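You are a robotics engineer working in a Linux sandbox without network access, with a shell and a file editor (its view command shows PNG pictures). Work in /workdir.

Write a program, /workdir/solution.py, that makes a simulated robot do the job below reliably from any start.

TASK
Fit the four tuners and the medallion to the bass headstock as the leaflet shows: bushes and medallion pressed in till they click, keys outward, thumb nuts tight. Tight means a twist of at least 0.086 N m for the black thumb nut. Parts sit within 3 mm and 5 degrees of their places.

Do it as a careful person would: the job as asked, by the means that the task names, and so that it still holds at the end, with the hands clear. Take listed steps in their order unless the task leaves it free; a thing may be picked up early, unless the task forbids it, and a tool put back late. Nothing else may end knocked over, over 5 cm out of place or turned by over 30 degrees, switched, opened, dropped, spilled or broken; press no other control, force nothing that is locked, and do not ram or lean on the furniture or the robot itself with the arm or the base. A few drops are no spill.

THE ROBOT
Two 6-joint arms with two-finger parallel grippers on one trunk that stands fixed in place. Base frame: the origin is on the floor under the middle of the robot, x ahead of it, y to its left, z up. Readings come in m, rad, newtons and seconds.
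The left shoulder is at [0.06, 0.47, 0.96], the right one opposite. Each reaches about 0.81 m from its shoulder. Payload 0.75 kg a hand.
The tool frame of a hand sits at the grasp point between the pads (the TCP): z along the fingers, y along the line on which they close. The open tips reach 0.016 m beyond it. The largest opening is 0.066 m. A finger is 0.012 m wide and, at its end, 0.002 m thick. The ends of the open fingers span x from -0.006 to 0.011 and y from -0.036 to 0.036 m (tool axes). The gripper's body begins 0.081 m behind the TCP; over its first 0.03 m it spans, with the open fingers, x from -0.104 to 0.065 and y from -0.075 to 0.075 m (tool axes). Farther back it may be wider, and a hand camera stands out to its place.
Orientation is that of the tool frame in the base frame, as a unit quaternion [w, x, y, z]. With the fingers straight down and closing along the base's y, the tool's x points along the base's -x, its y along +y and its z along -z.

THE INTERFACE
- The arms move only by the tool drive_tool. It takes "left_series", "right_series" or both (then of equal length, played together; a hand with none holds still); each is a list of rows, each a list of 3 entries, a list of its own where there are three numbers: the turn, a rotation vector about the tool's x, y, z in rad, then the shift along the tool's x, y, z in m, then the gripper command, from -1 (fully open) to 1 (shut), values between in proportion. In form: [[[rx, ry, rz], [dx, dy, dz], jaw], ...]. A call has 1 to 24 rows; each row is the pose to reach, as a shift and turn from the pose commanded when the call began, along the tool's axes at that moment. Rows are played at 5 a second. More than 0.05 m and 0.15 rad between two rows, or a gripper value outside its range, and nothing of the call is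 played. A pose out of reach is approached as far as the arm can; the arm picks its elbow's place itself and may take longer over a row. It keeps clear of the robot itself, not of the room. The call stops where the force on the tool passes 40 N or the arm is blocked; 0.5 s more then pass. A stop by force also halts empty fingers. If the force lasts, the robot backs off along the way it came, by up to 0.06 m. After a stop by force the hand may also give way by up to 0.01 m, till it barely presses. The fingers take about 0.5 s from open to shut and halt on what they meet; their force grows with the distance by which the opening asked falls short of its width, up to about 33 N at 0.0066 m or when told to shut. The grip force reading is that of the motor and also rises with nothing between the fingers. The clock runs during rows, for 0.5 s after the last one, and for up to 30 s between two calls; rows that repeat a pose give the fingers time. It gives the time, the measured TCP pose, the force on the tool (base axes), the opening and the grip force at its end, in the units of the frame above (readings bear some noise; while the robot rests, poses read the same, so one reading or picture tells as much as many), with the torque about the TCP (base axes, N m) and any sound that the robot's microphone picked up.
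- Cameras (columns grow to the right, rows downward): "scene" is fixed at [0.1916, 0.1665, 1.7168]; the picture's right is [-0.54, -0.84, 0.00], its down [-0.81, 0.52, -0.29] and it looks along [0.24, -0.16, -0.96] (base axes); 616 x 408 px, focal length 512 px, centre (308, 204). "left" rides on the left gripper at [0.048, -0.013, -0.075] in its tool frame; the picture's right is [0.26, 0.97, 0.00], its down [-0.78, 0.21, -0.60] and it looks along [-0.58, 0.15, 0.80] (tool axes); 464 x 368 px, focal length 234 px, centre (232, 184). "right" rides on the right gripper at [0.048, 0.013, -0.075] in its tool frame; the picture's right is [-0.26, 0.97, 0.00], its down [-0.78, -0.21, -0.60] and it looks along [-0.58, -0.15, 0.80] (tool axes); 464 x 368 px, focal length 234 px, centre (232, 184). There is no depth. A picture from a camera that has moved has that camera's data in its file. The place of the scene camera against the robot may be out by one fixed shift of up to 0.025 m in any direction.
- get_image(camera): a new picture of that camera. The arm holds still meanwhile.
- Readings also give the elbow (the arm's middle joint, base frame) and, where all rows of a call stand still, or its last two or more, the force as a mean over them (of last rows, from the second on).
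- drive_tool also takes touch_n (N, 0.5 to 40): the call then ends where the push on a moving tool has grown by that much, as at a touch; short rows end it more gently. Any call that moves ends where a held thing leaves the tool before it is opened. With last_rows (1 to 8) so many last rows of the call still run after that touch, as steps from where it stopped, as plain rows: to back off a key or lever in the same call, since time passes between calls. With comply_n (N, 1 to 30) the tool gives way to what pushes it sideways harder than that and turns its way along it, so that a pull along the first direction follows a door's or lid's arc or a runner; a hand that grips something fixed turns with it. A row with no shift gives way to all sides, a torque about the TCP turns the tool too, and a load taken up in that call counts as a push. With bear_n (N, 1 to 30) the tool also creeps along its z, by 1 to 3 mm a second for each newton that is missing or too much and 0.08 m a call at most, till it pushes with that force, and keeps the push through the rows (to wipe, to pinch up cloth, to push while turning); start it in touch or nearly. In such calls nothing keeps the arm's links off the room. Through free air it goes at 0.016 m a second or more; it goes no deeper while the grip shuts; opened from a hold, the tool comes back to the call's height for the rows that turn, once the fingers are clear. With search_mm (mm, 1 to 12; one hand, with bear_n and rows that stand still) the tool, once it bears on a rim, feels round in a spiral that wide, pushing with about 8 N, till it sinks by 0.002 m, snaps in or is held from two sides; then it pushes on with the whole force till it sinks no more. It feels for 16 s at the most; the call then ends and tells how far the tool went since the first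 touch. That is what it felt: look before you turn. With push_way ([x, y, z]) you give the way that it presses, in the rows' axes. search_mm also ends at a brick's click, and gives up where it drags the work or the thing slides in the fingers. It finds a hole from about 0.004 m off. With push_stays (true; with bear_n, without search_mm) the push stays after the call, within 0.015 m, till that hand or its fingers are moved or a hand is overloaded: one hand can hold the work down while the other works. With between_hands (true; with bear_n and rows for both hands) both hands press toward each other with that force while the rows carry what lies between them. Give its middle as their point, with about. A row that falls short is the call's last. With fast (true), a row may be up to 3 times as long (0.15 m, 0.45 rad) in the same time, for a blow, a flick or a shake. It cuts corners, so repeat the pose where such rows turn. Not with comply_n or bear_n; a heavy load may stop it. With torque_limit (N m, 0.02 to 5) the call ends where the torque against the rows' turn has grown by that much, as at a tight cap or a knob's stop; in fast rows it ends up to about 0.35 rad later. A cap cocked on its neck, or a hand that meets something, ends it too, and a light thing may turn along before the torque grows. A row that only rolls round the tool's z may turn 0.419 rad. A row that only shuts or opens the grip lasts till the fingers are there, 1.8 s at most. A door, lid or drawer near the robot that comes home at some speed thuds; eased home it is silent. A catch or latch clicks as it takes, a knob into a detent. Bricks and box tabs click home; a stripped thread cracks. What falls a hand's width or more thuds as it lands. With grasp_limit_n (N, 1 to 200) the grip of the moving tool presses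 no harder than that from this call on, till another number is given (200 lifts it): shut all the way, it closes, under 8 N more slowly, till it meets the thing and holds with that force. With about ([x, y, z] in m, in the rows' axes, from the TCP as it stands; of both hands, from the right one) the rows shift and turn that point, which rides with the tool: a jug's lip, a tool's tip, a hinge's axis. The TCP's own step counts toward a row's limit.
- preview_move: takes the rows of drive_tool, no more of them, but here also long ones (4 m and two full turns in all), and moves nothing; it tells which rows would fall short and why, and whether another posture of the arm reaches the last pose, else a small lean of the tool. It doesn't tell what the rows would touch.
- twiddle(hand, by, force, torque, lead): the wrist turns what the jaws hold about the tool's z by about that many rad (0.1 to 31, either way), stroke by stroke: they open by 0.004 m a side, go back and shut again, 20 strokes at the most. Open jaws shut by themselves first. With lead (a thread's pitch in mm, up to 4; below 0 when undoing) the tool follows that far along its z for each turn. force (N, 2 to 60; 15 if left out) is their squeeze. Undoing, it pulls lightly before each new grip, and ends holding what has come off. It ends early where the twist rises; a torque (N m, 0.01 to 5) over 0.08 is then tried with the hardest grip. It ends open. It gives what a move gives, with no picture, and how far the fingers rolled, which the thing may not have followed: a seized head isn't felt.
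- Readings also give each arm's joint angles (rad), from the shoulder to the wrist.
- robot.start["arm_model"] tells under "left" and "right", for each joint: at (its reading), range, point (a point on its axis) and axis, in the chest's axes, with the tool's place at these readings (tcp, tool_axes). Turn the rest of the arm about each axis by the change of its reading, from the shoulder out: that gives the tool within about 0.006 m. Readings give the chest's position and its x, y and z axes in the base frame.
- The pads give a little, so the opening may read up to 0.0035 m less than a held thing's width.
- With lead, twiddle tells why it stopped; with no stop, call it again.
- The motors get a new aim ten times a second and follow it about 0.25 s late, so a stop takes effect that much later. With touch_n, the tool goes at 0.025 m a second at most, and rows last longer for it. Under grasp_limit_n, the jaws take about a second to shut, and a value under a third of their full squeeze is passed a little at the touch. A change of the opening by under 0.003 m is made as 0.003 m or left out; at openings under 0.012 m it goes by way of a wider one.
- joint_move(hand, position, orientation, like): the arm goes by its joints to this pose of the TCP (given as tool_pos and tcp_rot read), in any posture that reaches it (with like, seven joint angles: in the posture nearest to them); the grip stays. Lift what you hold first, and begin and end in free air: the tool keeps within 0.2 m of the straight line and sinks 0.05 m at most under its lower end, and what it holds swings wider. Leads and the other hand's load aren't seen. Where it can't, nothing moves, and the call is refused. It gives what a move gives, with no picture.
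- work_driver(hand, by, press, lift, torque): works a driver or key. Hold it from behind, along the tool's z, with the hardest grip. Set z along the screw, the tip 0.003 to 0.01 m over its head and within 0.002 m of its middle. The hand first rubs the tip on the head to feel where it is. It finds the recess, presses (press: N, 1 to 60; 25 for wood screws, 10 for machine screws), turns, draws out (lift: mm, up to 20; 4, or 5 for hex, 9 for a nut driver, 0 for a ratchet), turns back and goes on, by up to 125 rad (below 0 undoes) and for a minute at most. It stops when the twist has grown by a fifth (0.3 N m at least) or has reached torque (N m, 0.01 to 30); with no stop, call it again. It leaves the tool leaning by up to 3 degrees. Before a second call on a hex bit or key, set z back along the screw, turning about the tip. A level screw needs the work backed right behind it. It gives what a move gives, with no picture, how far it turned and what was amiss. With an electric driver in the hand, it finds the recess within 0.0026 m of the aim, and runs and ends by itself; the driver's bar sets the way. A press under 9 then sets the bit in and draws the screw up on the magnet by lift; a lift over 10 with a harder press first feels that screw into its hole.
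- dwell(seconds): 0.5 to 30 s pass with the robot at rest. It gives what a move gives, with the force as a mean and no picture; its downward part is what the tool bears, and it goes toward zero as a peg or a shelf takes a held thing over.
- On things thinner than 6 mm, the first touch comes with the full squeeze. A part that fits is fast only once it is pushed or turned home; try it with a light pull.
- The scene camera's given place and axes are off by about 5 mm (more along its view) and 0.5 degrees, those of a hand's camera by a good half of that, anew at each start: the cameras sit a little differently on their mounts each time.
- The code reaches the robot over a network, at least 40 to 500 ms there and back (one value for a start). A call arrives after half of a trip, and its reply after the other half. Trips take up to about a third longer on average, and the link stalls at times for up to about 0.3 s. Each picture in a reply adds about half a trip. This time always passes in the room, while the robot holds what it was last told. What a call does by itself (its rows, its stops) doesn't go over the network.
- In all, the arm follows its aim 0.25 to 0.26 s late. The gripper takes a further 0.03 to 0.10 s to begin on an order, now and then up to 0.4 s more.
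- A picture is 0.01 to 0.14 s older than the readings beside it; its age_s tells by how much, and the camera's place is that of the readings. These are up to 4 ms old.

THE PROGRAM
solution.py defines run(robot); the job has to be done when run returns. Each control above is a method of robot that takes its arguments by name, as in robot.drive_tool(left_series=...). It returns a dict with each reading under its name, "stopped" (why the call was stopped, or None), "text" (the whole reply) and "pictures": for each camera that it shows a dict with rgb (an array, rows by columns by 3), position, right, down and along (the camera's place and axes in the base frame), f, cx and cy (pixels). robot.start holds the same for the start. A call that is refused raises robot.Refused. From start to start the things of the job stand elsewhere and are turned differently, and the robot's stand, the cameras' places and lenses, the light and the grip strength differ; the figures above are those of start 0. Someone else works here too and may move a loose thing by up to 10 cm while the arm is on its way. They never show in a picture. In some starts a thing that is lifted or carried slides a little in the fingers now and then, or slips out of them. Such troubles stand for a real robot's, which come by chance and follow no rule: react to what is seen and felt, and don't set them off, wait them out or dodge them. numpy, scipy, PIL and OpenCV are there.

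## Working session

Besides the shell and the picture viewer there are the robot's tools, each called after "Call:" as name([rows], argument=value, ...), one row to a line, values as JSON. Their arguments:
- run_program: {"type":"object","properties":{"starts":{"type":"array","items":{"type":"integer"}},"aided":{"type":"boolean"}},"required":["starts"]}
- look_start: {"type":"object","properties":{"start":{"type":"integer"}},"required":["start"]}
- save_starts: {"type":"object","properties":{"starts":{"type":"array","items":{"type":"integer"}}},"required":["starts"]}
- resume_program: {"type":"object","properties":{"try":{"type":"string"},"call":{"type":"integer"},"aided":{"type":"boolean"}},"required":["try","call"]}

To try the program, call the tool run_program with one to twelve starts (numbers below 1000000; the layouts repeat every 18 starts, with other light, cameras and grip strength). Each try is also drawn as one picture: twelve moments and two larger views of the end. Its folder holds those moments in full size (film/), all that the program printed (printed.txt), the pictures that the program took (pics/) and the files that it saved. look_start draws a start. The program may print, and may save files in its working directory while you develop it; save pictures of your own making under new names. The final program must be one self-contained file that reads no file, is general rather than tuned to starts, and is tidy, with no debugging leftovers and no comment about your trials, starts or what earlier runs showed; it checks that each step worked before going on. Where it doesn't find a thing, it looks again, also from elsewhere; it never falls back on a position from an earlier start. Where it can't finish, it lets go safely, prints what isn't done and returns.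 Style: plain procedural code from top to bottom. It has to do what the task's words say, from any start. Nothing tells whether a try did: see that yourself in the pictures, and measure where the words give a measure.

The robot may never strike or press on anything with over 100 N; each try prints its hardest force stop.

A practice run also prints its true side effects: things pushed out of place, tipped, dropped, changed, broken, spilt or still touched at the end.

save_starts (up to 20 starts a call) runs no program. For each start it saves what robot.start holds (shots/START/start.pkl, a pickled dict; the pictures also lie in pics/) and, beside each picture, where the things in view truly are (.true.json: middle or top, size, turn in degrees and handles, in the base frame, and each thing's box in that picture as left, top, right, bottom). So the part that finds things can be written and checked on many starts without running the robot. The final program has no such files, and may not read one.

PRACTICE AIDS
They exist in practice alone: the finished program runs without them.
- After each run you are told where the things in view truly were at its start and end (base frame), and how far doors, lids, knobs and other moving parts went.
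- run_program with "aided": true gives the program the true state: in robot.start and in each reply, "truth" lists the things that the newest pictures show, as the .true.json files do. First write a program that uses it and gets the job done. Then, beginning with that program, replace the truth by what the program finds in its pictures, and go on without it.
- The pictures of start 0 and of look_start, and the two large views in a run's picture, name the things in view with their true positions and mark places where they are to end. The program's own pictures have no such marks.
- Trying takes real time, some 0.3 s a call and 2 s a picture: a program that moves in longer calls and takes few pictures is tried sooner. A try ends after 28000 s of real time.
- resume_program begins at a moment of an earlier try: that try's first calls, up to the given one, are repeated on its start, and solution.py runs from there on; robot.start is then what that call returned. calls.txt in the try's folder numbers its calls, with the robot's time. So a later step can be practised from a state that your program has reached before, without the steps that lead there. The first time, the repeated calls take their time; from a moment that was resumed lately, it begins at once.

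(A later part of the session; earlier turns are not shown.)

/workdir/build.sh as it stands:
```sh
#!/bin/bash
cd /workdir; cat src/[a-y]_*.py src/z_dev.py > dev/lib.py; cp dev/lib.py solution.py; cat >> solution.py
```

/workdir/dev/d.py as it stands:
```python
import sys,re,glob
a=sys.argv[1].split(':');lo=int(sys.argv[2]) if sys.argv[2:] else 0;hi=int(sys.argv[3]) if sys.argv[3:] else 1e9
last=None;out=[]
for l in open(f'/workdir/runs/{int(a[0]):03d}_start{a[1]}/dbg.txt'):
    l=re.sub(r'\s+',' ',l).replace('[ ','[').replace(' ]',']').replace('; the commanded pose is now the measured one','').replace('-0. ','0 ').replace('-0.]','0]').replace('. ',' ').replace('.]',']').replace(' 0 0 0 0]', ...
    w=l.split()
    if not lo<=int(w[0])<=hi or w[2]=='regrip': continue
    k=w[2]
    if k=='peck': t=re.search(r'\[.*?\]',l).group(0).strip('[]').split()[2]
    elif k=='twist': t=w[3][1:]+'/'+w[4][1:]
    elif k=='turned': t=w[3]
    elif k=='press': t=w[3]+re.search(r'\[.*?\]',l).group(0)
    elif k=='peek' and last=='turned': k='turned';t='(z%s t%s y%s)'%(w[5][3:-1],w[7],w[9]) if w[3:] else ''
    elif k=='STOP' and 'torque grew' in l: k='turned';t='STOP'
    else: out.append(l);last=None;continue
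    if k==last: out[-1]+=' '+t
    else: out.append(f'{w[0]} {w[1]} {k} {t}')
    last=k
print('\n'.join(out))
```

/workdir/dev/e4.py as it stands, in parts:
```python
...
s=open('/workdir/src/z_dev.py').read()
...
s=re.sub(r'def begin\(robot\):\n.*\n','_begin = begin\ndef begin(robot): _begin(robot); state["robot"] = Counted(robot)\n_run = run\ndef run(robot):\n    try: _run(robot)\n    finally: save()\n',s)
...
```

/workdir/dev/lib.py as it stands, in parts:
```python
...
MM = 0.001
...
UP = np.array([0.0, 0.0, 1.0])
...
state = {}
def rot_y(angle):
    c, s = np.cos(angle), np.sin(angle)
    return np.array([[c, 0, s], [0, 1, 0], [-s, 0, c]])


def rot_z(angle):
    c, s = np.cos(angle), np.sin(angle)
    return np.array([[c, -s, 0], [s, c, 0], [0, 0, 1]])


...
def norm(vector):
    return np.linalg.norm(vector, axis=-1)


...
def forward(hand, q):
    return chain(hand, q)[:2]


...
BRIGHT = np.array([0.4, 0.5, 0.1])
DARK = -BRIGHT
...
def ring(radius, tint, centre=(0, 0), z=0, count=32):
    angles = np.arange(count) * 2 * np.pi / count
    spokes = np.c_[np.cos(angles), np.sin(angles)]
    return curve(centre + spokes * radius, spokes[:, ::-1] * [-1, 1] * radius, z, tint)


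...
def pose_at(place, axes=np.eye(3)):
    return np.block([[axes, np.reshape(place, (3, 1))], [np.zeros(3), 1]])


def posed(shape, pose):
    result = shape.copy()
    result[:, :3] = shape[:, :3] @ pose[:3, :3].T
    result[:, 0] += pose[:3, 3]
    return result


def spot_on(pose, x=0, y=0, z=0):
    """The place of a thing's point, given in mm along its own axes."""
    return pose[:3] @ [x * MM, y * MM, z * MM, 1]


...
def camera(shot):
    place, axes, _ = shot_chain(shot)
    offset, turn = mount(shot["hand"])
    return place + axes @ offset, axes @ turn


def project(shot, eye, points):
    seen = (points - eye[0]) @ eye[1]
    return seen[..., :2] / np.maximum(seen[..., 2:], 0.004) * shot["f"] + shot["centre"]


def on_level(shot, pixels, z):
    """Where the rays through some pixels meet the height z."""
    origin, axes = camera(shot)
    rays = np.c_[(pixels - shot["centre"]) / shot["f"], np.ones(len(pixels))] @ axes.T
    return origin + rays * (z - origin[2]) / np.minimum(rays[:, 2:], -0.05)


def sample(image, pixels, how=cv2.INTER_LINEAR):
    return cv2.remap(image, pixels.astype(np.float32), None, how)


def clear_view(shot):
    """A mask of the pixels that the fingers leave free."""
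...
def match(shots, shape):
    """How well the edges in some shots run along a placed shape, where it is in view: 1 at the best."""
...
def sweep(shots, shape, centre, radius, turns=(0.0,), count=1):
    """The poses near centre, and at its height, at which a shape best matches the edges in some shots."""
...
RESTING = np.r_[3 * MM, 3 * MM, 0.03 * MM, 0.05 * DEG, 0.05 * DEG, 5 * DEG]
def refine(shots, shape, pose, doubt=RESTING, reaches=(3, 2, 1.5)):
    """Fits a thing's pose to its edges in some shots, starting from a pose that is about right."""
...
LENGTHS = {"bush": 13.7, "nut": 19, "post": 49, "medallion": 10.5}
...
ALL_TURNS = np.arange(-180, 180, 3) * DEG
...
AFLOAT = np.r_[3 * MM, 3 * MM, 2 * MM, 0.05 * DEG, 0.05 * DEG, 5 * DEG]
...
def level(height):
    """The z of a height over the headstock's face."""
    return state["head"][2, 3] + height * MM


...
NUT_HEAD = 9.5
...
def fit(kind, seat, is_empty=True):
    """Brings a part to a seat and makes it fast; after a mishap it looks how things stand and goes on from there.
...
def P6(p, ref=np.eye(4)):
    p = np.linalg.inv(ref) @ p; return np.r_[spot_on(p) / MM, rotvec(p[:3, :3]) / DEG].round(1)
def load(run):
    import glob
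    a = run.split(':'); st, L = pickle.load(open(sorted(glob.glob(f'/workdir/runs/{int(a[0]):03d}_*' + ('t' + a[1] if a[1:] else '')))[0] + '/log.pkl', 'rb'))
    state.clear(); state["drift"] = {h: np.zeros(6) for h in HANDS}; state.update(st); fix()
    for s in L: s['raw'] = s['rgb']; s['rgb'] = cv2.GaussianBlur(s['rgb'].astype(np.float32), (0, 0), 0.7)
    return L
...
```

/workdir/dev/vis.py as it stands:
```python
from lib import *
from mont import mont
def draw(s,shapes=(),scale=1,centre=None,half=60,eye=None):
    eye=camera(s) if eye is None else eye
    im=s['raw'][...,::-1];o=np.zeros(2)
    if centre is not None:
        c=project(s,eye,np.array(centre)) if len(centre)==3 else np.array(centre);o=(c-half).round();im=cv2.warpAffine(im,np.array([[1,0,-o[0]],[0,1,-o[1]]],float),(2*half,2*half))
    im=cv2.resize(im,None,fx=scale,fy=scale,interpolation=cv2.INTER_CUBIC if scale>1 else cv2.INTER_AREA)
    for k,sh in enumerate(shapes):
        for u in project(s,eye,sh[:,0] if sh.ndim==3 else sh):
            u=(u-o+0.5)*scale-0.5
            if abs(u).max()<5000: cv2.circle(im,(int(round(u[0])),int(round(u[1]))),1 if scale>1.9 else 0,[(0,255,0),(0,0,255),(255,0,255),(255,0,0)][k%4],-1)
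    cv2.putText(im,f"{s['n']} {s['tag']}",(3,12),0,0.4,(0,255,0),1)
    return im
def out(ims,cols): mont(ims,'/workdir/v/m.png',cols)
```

```bash
cd /workdir/dev; cat > /tmp/v.py <<'EOF'
from vis import *
import pickle
L=load('74:105');M=pickle.load(open('/workdir/runs/074_start105/moves.pkl','rb'))
for m in M:
    if 188<=m['n']<=199 or 215<=m['n']<=221 or m['n']>236: print(m['n'],((forward(m['hand'],m['q'])[0]-forward(m['hand'],m['a'])[0])*1e3).round(),end=' | ')
ims=[]
for r in ('74:132','74:28'):
    L=load(r);S=[s for s in L if s['tag']=='medallion' and 0.015<s['gap']<0.02]
    print(len(S))
    ims+=[draw(s,(),2.2,np.array([235,172]),45) for s in S[-7:]]
out(ims,7)
EOF
PYTHONPATH=.:$PYTHONPATH python /tmp/v.py; grep -A1 -B1 dwell ../runs/074_start105/calls.txt | head -5 | cut -c1-150;  python d.py 74:28 170 200 | cut -c1-90 | cut -d' ' -f1,3- | sed 's/gap 0.0182//' | tr '\n' '|'
```

```text
188 [ -3.   6. -17.] | 189 [ -3.   6. -17.] | 191 [ -3.   4. -19.] | 192 [ -3.   4. -17.] | 193 [ -3.   4. -17.] | 195 [ -2.   3. -16.] | 197 [ -5.   4. -16.] | 198 [ -1.   5. -17.] | 215 [ -2.   5. -19.] | 216 [ -3.   6. -19.] | 218 [ -1.   4. -16.] | 220 [ -4.   2. -14.] | 221 [ -1.   5. -20.] | 237 [ -3.   4. -21.] | 239 [ -2.   2. -18.] | 241 [-1.  1. -6.] | 242 [-3. -2. -4.] | 243 [-4. -4. -6.] | 245 [-5. -4. -7.] | 247 [-2. -3. -4.] | 17
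8
193 258.0 s drive_tool
194 260.6 s dwell
195 262.0 s drive_tool
--
216 284.4 s drive_tool
175 dab [1.4 0.2 2.9] F [1 -1 -1] gap 0.0185|176 dab [1.7 0 2.9] F [-1 1 0] gap 0.0185|177 dab [1.8 0.2 1] F [-1 0 -1] gap 0.0185|178 dab [0.7 -0.9 -4.3] F [1 0 -2] gap 0.0185|178 SUNK 4.3|180 TRIAL 1.8|182 hold [0.1 0.1] 0.92 tilt 0.4 gap 0.0185|182 head [1.1 -0.3 0.1 0 0 0] 0.96|184 dab [0.1 0.4 0.3] F [-10 1 0] gap 0.0185|185 dab [0.6 0.6 -0.6] F [0 1 -1] gap 0.0185|186 dab [0.6 0.8 -0.8] F [-4 0 -1] gap 0.0185|187 dab [0.8 0.9 -0.8] F [6 0 1] gap 0.0185|188 dab [1 0.8 -0.9] F [11 -1 5] gap 0.0185|192 dab [-0.3 0.7 2.1] F [0 0 -1] gap 0.0185|193 dab [-0.3 0.2 0.9] F [-9 1 -1] gap 0.0185|194 dab [-0.7 -0.1 -0.9] F [-6 0 -2] gap 0.0185|195 dab [-0.5 0.2 -0.9] F [5 0 0] gap 0.0185|196 dab [-0.2 0.3 -0.9] F [15 0 3] gap 0.0185|
```

View /workdir/v/m.png

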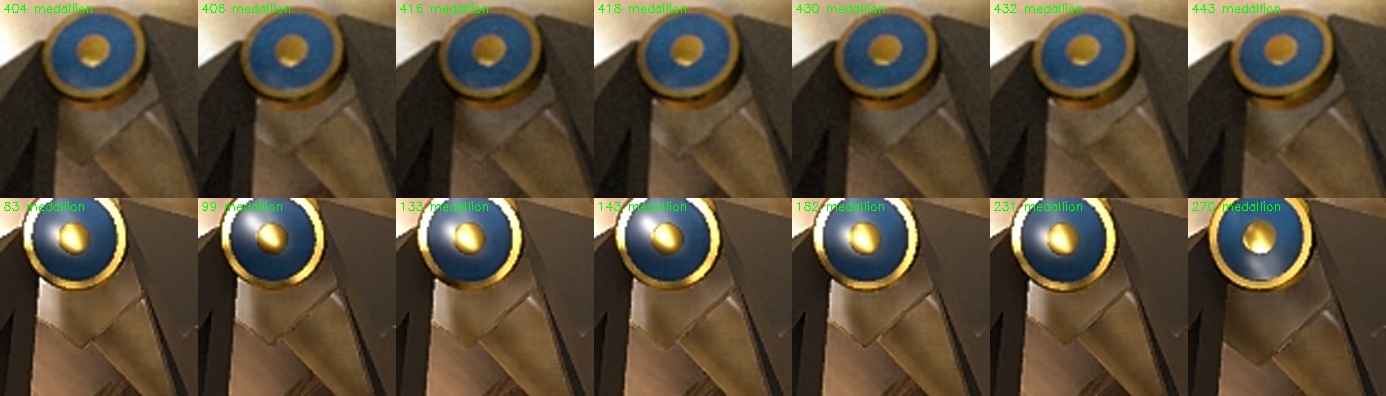

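```bash
cd /workdir/dev; cat > /tmp/v.py <<'EOF'
from vis import *
import pickle
for r,lo in (('105',236),('131',304),('100',262)):
    L=load('74:'+r);M=pickle.load(open(f'/workdir/runs/074_start{r}/moves.pkl','rb'))
    print(r,state['drift']['right']*1e3)
    for m in M:
        if m['n']>lo: print(m['n'],m['rows'],m['a'].round(2),((m['q']-m['a'])*1e3).round(),forward(m['hand'],m['q'])[0].round(3),m['F'].round())
EOF
PYTHONPATH=.:$PYTHONPATH python /tmp/v.py
```

```text
105 [-1.47 -0.74 -1.24 -0.53  2.59 -0.93]
237 1 [-1.05  0.99  0.84 -0.42  0.62 -2.52] [-1. 24. 11. -1. -3.  4.] [ 0.37 -0.16  0.83] [ 6. -9. -1.]
239 5 [-1.06  0.94  0.66 -0.16  1.08 -2.78] [-1. 27. -1. -0.  9.  3.] [ 0.36 -0.12  0.89] [-3.  5. -2.]
241 15 [-0.36 -0.05  1.89 -0.06  1.11 -2.81] [ 1. 14.  3. -0.  4. -0.] [0.4  0.33 0.98] [ 4. -2.  1.]
242 7 [0.49 0.09 2.35 0.52 0.31 2.32] [ -0.   9.   3. -10.   5.  13.] [ 0.36 -0.28  0.84] [2. 1. 0.]
243 3 [0.51 0.09 2.35 0.52 0.31 2.32] [-5.  8.  9. -5.  4.  3.] [ 0.36 -0.27  0.84] [-4. -2. -0.]
245 3 [0.59 0.09 2.35 0.52 0.3  2.32] [-1. 10. 11. -3.  3.  6.] [ 0.34 -0.25  0.84] [-2. -2. -2.]
247 3 [0.66 0.09 2.35 0.52 0.3  2.32] [-3.  8.  6.  6.  4. -7.] [ 0.33 -0.23  0.84] [ 2.  1. -0.]
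131 [ 0.08  3.62 -3.91  6.72 -0.43 -6.39]
306 5 [0.47 0.07 2.39 0.55 0.29 2.28] [-1. 14.  4. -7.  2.  8.] [ 0.36 -0.29  0.84] [-0. -1.  0.]
307 3 [0.49 0.07 2.39 0.55 0.29 2.28] [ -2.  13.   8.  16.  -6. -15.] [ 0.35 -0.28  0.84] [-2. -0. -1.]
309 3 [0.57 0.07 2.39 0.55 0.29 2.28] [ 1. 15.  6.  5. -0. -6.] [ 0.34 -0.26  0.84] [-0. -0. -0.]
311 3 [0.65 0.07 2.39 0.55 0.29 2.28] [ 7. 16.  4.  6. -6. -1.] [ 0.32 -0.23  0.84] [1. 1. 0.]
313 6 [0.52 0.16 2.48 2.13 0.34 0.64] [  2.  14.   4.  12.  -0. -10.] [ 0.35 -0.24  0.83] [ 0. -1.  0.]
314 5 [0.52 0.28 2.48 2.37 0.42 0.39] [-1. 20.  4.  2.  3. -3.] [ 0.35 -0.24  0.8 ] [ 0.  0. -2.]
316 5 [0.52 0.36 2.48 2.47 0.47 0.27] [-3. 17.  5. -4.  4.  2.] [ 0.35 -0.24  0.78] [-0. -0. -0.]
317 1 [0.52 0.36 2.48 2.47 0.47 0.27] [ -3.  18.   5.   3.   8. -11.] [ 0.35 -0.24  0.78] [1. 0. 1.]
319 11 [0.52 0.12 2.48 2.01 0.33 0.76] [ -1.  17.   4.  20.   4. -25.] [ 0.35 -0.24  0.84] [ 4.  1. -2.]
320 19 [0.78 1.23 0.21 0.12 1.31 2.81] [ -3. -88. 115.   6. -44. -11.] [0.52 0.02 0.88] [-20. -20.   7.]
100 [-1.37  2.27 -4.72 -2.75 -0.04  2.08]
263 5 [0.53 0.29 2.48 2.41 0.46 0.34] [ 0.  8.  4. -7. -3. 10.] [ 0.35 -0.23  0.8 ] [-3. -1.  1.]
265 5 [0.53 0.37 2.47 2.49 0.51 0.25] [  0.  11.   1.  -0. -11.   6.] [ 0.35 -0.23  0.78] [ 1. -2. -0.]
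266 3 [0.53 0.37 2.47 2.48 0.5  0.27] [ -2.  14.   5. -10.   1.   6.] [ 0.35 -0.23  0.78] [-1.  0. -2.]
267 3 [0.53 0.37 2.47 2.48 0.5  0.26] [ -3.  14.   5. -10.  -2.   7.] [ 0.35 -0.23  0.78] [-0.  0. -0.]
268 3 [0.53 0.37 2.47 2.48 0.5  0.26] [-2. 15.  4. -9. -2.  9.] [ 0.35 -0.23  0.78] [ 0. -1. -2.]
269 1 [0.53 0.37 2.47 2.48 0.5  0.26] [-3. 15.  4. -4.  2.  0.] [ 0.35 -0.23  0.78] [ 1.  0. -0.]
271 11 [0.53 0.13 2.47 2.06 0.34 0.72] [-3. 13.  8.  4.  2. -4.] [ 0.35 -0.23  0.84] [-1. -1. -1.]
272 18 [0.8  1.22 0.21 0.13 1.31 2.8 ] [  0. -26. 118.   3. -53.  -5.] [0.51 0.03 0.84] [-3. -3. -2.]
273 3 [0.8  1.24 0.21 0.13 1.3  2.8 ] [ -0.  -8.  51.  -3. -19.  -1.] [0.51 0.03 0.84] [-5. -4.  2.]
274 1 [0.8  1.24 0.21 0.13 1.3  2.8 ] [ -1.  -6.  46.   0. -15.  -1.] [0.51 0.03 0.84] [-4. -4.  1.]
278 4 [0.79 1.02 0.69 0.15 1.08 2.77] [-0. 29.  9. -4. -0.  3.] [0.5  0.01 0.82] [11. 11. -1.]
```

```bash
cd /workdir/dev; cat > /tmp/v.py <<'EOF'
from vis import *
def dark_lumps(shot, z):
    grey, scale = shot["rgb"] @ BRIGHT, shot["f"] * MM / (camera(shot)[0][2] - z)
    disc = lambda size: cv2.getStructuringElement(cv2.MORPH_ELLIPSE, (int(size * scale) | 1,) * 2)
    dark = (grey < 0.62 * cv2.morphologyEx(grey, cv2.MORPH_CLOSE, disc(26))).astype(np.uint8) * clear_view(shot)
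    dark = cv2.morphologyEx(cv2.morphologyEx(dark, cv2.MORPH_CLOSE, disc(3)), cv2.MORPH_OPEN, disc(9))
    _, _, stats, centres = cv2.connectedComponentsWithStats(dark)
    return centres[1:], stats[1:,4]/scale**2
ims=[]
for r in ('74:131','74:105','74:110','74:132','74:28'):
    L=load(r);S=[s for s in L if (s['tag'].startswith('drop') or s['tag']=='views') and s['gap']>0.06]
    hits={};false=[]
    for s in S:
        T=[t for t in s['truth'] if 'nut' in t['name'] and t['centre'][2]>0.7]
        C,A=dark_lumps(s,level(-30))
        P=[project(s,camera(s),np.array(t['centre'])) for t in T]
        for t,p in zip(T,P):
            if t['tilt']>10 and sample(clear_view(s),p[None,None],cv2.INTER_NEAREST)[0,0]:
                k=np.argmin(norm(C-p)) if len(C) else None
                ok=k is not None and norm(C[k]-p)<12
                hits.setdefault((tuple(t['centre']),t['tilt']),[]).append(int(A[k]) if ok else 0)
                if s['tag']=='views' and len(ims)<24: ims.append(draw(s,(),2.5,p,25))
        if s['tag']=='views':
          for c,a in zip(C,A):
            if all(norm(c-p)>12 for p in P) and 100<a<600: false.append((on_level(s,c[None],level(-30))[0][:2].round(2).tolist(),int(a)))
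    print(r,hits);print('  false',len(false),false[:14])
L=load('74:110')
ims+=[draw(s,(),125/90,project(s,camera(s),np.array([[0.352,-0.086,0.759],[0.4,-0.152,0.749]][int(s['tag'][-1])])),45) for s in L if s['tag'] in('across0','across1')]
out(ims,10)
EOF
PYTHONPATH=.:$PYTHONPATH python /tmp/v.py
```

```text
74:131 {((0.417, -0.108, 0.749), 90): [0, 0, 0, 0, 0], ((0.309, -0.106, 0.749), 90): [0, 0, 376, 0, 356, 411, 0, 0], ((0.397, -0.154, 0.749), 90): [352]}
  false 0 []
74:105 {((0.357, -0.056, 0.759), 90): [0, 218, 137, 364, 0, 382, 353, 345, 48], ((0.409, -0.089, 0.749), 90): [0, 0, 244, 0], ((0.414, -0.199, 0.749), 90): [0, 304, 204, 231]}
  false 0 []
74:110 {((0.352, -0.086, 0.759), 90): [0, 0, 72, 201, 0, 576, 0, 0, 501, 324, 370, 0, 0, 148], ((0.4, -0.152, 0.749), 90): [368, 399, 435, 446, 398, 137, 174, 331, 0, 70], ((0.513, 0.037, 0.782), 27): [482, 344]}
  false 50 [([0.27, -0.19], 487), ([0.29, -0.22], 216), ([0.45, -0.12], 125), ([0.45, -0.18], 110), ([0.51, -0.09], 236), ([0.51, -0.1], 151), ([0.37, 0.02], 129), ([0.49, -0.08], 382), ([0.43, -0.06], 106), ([0.19, 0.01], 577), ([0.25, -0.06], 148), ([0.56, -0.02], 294), ([0.35, 0.12], 153), ([0.36, 0.11], 144)]
74:132 {((0.347, -0.077, 0.759), 180): [0, 270, 276, 303, 49, 239, 363, 159, 299, 0, 247, 253], ((0.374, -0.207, 0.759), 180): [158, 0, 0, 0, 189, 145, 198, 295, 273, 391, 262], ((0.511, 0.038, 0.781), 20): [459]}
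  false 45 [([0.35, -0.09], 100), ([0.28, -0.19], 231), ([0.45, -0.12], 187), ([0.43, -0.09], 104), ([0.51, -0.09], 321), ([0.37, 0.07], 135), ([0.37, 0.02], 129), ([0.49, -0.08], 352), ([0.51, -0.11], 197), ([0.22, -0.0], 598), ([0.35, 0.17], 175), ([0.36, 0.15], 192), ([0.54, -0.03], 149), ([0.37, 0.12], 111)]
74:28 {((0.412, -0.094, 0.749), 90): [489, 316, 376, 358, 336, 98], ((0.325, -0.075, 0.749), 90): [0, 219, 230, 0]}
  false 63 [([0.33, -0.08], 458), ([0.51, -0.31], 452), ([0.27, -0.19], 397), ([0.29, -0.22], 177), ([0.45, -0.12], 143), ([0.41, -0.1], 338), ([0.44, -0.18], 120), ([0.33, -0.09], 235), ([0.23, -0.09], 256), ([0.32, -0.23], 232), ([0.42, -0.08], 117), ([0.41, -0.1], 439), ([0.33, -0.08], 218), ([0.32, -0.23], 245)]
```

View /workdir/v/m.png

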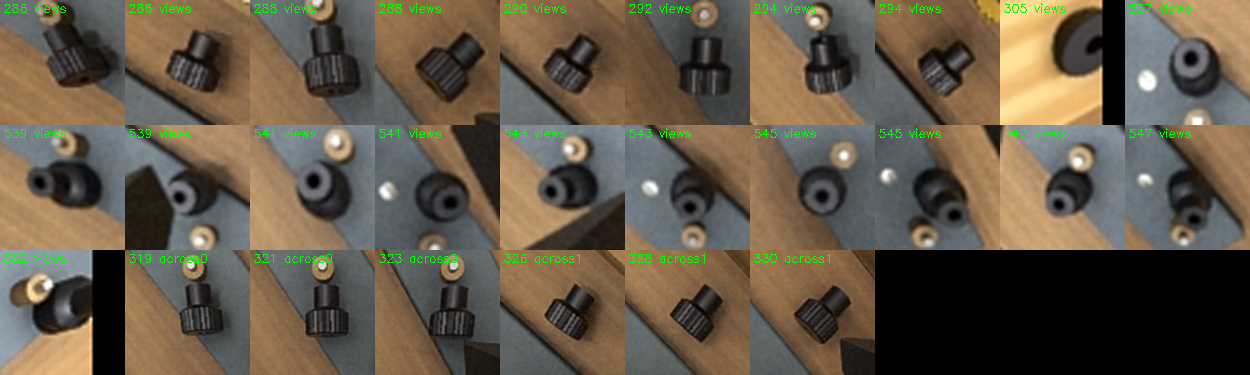

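```bash
cd /workdir; cat > src/k_fall.py <<'EOF'


# ---------------------------------------------------------------- a nut that has fallen
# Its rest is a pose at the middle of its shoulder, with z up and, if it lies on its side, x toward its foot.

TABLE = -44
GROUNDS = (TABLE, -34, 0)
POSTURES = {"lying": rot_y(-np.pi / 2), "upside down": rot_y(np.pi), "upright": np.eye(3)}


def nut_on(rest, posture):
    """The nut's own pose at a rest."""
    return rest @ pose_at(POSTURES[posture][:, 2] * NUT_HEAD * MM, POSTURES[posture])


def nut_outline(shot, rest, posture):
    """The outline that a nut shows in a shot, in the frame of its rest."""
    own = nut_on(np.eye(4), posture)
    eye = np.linalg.solve(rest @ own, np.r_[camera(shot)[0], 1])[:3]
    near = eye * [1, 1, 0] / norm(eye[:2])
    across, is_top_seen = np.cross(UP, near), np.sign(eye[2])
    top, shoulder, foot = ring(8.2, DARK), ring(8.2, DARK, z=-NUT_HEAD), ring(5, DARK, z=-LENGTHS["nut"], count=24)
    if posture != "lying":
        rims = [top, ring(2.65, DARK, count=16)] if posture == "upright" else [foot * [[1], [1], [1], [0]], ring(2.65, DARK, z=-19, count=16), shoulder[shoulder[:, 1] @ near > -0.3], top[top[:, 1] @ near > 0.3]]
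        return posed(np.concatenate(rims), own)
    rims = [top[top[:, 1] @ near * is_top_seen < -0.3], foot[foot[:, 1] @ near * is_top_seen > 0.3],
            shoulder[(shoulder[:, 1] @ near * is_top_seen > 0.3) & (abs(shoulder[:, 1] @ across) > 0.65)]]
    for rim, outward in zip(rims, (UP, -UP, -UP)):
        rim[:, 1] = outward
    sides = [[(side * radius * across - z * UP) * MM, side * across, UP, DARK] for side in (1, -1)
             for radius, heights in ((8.2, range(1, 10)), (5, range(12, 19))) for z in heights]
    return posed(np.concatenate(rims + [sides]), own)


def fit_fallen(shots, place, grounds):
    """How well, in which posture and at which rest a nut on one of some grounds matches some shots near a place."""
    shot, fits = shots[len(shots) // 2], []
    for ground in grounds:
        for posture, turn in [("upside down", 0), ("upright", 0)] + [("lying", turn) for turn in ALL_TURNS[::5]]:
            z = level(ground + (8.2 if posture == "lying" else NUT_HEAD))
            rest = pose_at(on_level(shot, project(shot, camera(shot), place[None]), z)[0], rot_z(turn))
            shape = nut_outline(shot, rest, posture)
            rest = sweep(shots, shape, spot_on(rest), 7 * MM, [turn])[0]
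            fits.append((match(shots, posed(shape, rest)), posture, rest))
    for _, posture, rest in sorted(fits, key=lambda fit: -fit[0])[:4]:
        for _ in range(2):
            rest = refine(shots, nut_outline(shot, rest, posture), rest, AFLOAT if len(shots) > 1 else RESTING)
        fits.append((np.mean([match([shot], posed(nut_outline(shot, rest, posture), rest)) for shot in shots]), posture, rest))
    return max(fits[-4:], key=lambda fit: fit[0])


def dark_lumps(shot, count):
    """The places on the table where a shot most clearly shows something black of a nut's size."""
    scale = shot["f"] * MM / (camera(shot)[0][2] - level(TABLE))
    grey = cv2.GaussianBlur(np.log(shot["rgb"].max(2) + 15), (0, 0), 5 * scale)
    xx, yy, xy = (cv2.Sobel(grey, -1, *orders) for orders in ((2, 0), (0, 2), (1, 1)))
    hollow = (xx + yy - np.hypot(xx - yy, 2 * xy)) * clear_view(shot)
    rows, columns = np.nonzero((hollow == cv2.dilate(hollow, np.ones((15, 15)))) & (hollow > 0))
    best = np.argsort(-hollow[rows, columns])[:count]
    return on_level(shot, np.c_[columns, rows][best], level(TABLE + 12))
EOF
./build.sh < dev/full.py; cd dev; cat > /tmp/v.py <<'EOF'
from vis import *
import time
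t0=time.time();n=0
for r in ('74:131','74:105','74:110','74:132','74:28'):
    L=load(r);S=[s for s in L if (s['tag'].startswith('drop') or s['tag']=='views') and s['gap']>0.06 and camera(s)[0][2]>0.92]
    hits={};false=[]
    for s in S:
        n+=1
        T=[t for t in s['truth'] if 'nut' in t['name'] and t['centre'][2]>0.7]
        P=[project(s,camera(s),np.array(t['centre'])) for t in T]
        C=dark_lumps(s,6);U=project(s,camera(s),C);F=[fit_fallen([s],c,(-40,)) for c in C]
        for t,p in zip(T,P):
            if t['tilt']>40 and sample(clear_view(s),p[None,None],cv2.INTER_NEAREST)[0,0]:
                k=np.argmin(norm(U-p));ok=norm(U[k]-p)<12
                hits.setdefault((tuple(t['centre']),t['tilt']),[]).append('%d%s%.2f'%(k,F[k][1][:3],F[k][0]) if ok else '-')
        for u,f in zip(U,F):
            if all(norm(u-p)>14 for p in P) and f[0]>0.55: false.append('%s%s%.2f'%(f[2][:2,3].round(2),f[1][:3],f[0]))
    for k,v in hits.items(): print(r,k,*v)
    print('  false',len(false),*sorted(false,key=lambda x:x[-4:])[::-1][:8])
    for tag in sorted({s['tag'] for s in L if s['tag'].startswith('across')}):
        S=[s for s in L if s['tag']==tag];c=min((t for t in S[1]['truth'] if 'nut' in t['name']),key=lambda t:norm(project(S[1],camera(S[1]),np.array(t['centre']))-[232,90]))
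        f=fit_fallen(S,np.array(c['centre']),GROUNDS);print('  across',c['centre'],c['tilt'],f[1],round(f[0],2),P6(f[2]))
print((time.time()-t0)/n)
EOF
PYTHONPATH=.:$PYTHONPATH python /tmp/v.py
```

```text
74:131 ((0.417, -0.108, 0.749), 90) - - - - -
74:131 ((0.309, -0.106, 0.749), 90) - - - - - - - 3lyi0.81
74:131 ((0.397, -0.154, 0.749), 90) -
  false 19 [ 0.31 -0.12]lyi0.83 [ 0.31 -0.12]lyi0.78 [ 0.42 -0.12]lyi0.76 [ 0.4  -0.17]lyi0.75 [ 0.36 -0.18]upr0.72 [ 0.42 -0.12]lyi0.68 [ 0.36 -0.13]upr0.66 [ 0.36 -0.19]upr0.64
74:105 ((0.357, -0.056, 0.759), 90) 5lyi0.69 0lyi0.67 1lyi0.68 4lyi0.66 - 0lyi0.61 1lyi0.69 3lyi0.71 2lyi0.70
74:105 ((0.409, -0.089, 0.749), 90) - - 5lyi0.80 -
74:105 ((0.414, -0.199, 0.749), 90) - 0lyi0.66 1lyi0.53 1lyi0.49
  false 10 [ 0.42 -0.2 ]lyi0.80 [0.42 0.08]lyi0.66 [ 0.37 -0.22]upr0.65 [0.35 0.12]ups0.63 [ 0.37 -0.17]upr0.61 [ 0.36 -0.13]upr0.59 [0.37 0.17]lyi0.58 [ 0.36 -0.23]lyi0.57
74:110 ((0.352, -0.086, 0.759), 90) 2lyi0.65 - 5lyi0.54 3lyi0.62 - - - - - 4lyi0.72 3lyi0.51 - 4lyi0.49 3lyi0.68
74:110 ((0.4, -0.152, 0.749), 90) 3lyi0.79 - - 2lyi0.87 3lyi0.83 3lyi0.78 0lyi0.67 4lyi0.82 0lyi0.79 4lyi0.72
  false 20 [ 0.4  -0.16]lyi0.89 [ 0.4  -0.16]lyi0.88 [0.52 0.13]lyi0.83 [ 0.4  -0.16]lyi0.80 [ 0.4  -0.16]lyi0.75 [0.64 0.34]upr0.72 [0.64 0.34]upr0.69 [0.36 0.1 ]lyi0.68
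  across [0.352, -0.086, 0.759] 90 lying 0.63 [357.1 -89.3 760.2  -0.   -0.   57.8]
  across [0.4, -0.152, 0.749] 90 lying 0.67 [ 403.4 -155.7  751.    -0.     0.     8.2]
  across [0.36, -0.17, 0.766] 0 upright 0.67 [ 364.3 -173.5  769.7    0.    -0.     0. ]
  across [0.513, 0.037, 0.782] 27 upright 0.57 [515.4  35.1 774.3  -0.   -0.   -0. ]
74:132 ((0.347, -0.077, 0.759), 180) - 1ups0.64 1ups0.63 3ups0.69 2ups0.73 1lyi0.63 3ups0.77 1ups0.75 0ups0.75 - 0ups0.72 0lyi0.59
74:132 ((0.374, -0.207, 0.759), 180) 5ups0.74 - 3ups0.62 1ups0.64 5lyi0.49 1ups0.78 0ups0.66 2ups0.69 1ups0.60 2upr0.59 3ups0.65
  false 21 [0.36 0.02]lyi0.84 [ 0.74 -0.01]lyi0.74 [ 0.36 -0.18]upr0.72 [ 0.36 -0.23]upr0.71 [ 0.36 -0.23]upr0.69 [ 0.36 -0.23]upr0.69 [0.52 0.13]lyi0.68 [ 0.52 -0.11]lyi0.67
  across [0.347, -0.077, 0.759] 180 upside down 0.75 [350.  -80.9 763.   -0.   -0.    0.1]
  across [0.374, -0.207, 0.759] 180 upside down 0.73 [ 374.  -210.9  763.6   -0.1    0.     0. ]
  across [0.511, 0.038, 0.781] 20 upright 0.54 [517.1  36.8 792.2  -0.    0.    0. ]
74:28 ((0.412, -0.094, 0.749), 90) 5lyi0.81 - 5lyi0.78 - - -
74:28 ((0.325, -0.075, 0.749), 90) - 1lyi0.72 0lyi0.56 5lyi0.81
  false 41 [ 0.32 -0.23]ups0.92 [ 0.32 -0.23]ups0.92 [ 0.32 -0.23]ups0.89 [ 0.33 -0.07]lyi0.88 [ 0.33 -0.07]lyi0.85 [ 0.32 -0.23]ups0.85 [ 0.32 -0.23]ups0.84 [ 0.32 -0.23]ups0.84
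0.9089838720503307
```

```bash
cd /workdir/dev; cat > /tmp/v.py <<'EOF'
from vis import *
ims=[]
for r in ('74:110','74:132'):
    L=load(r)
    for tag in ('across0','across1'):
        S=[s for s in L if s['tag']==tag];c=min((t for t in S[1]['truth'] if 'nut' in t['name']),key=lambda t:norm(project(S[1],camera(S[1]),np.array(t['centre']))-[232,90]))
        f=fit_fallen(S,np.array(c['centre']),GROUNDS)
        for s in S[::2]: ims.append(draw(s,[posed(nut_outline(s,f[2],f[1]),f[2])],5,spot_on(f[2]),28))
out(ims,4)
EOF
PYTHONPATH=.:$PYTHONPATH python /tmp/v.py
```

```text
(no output)
```

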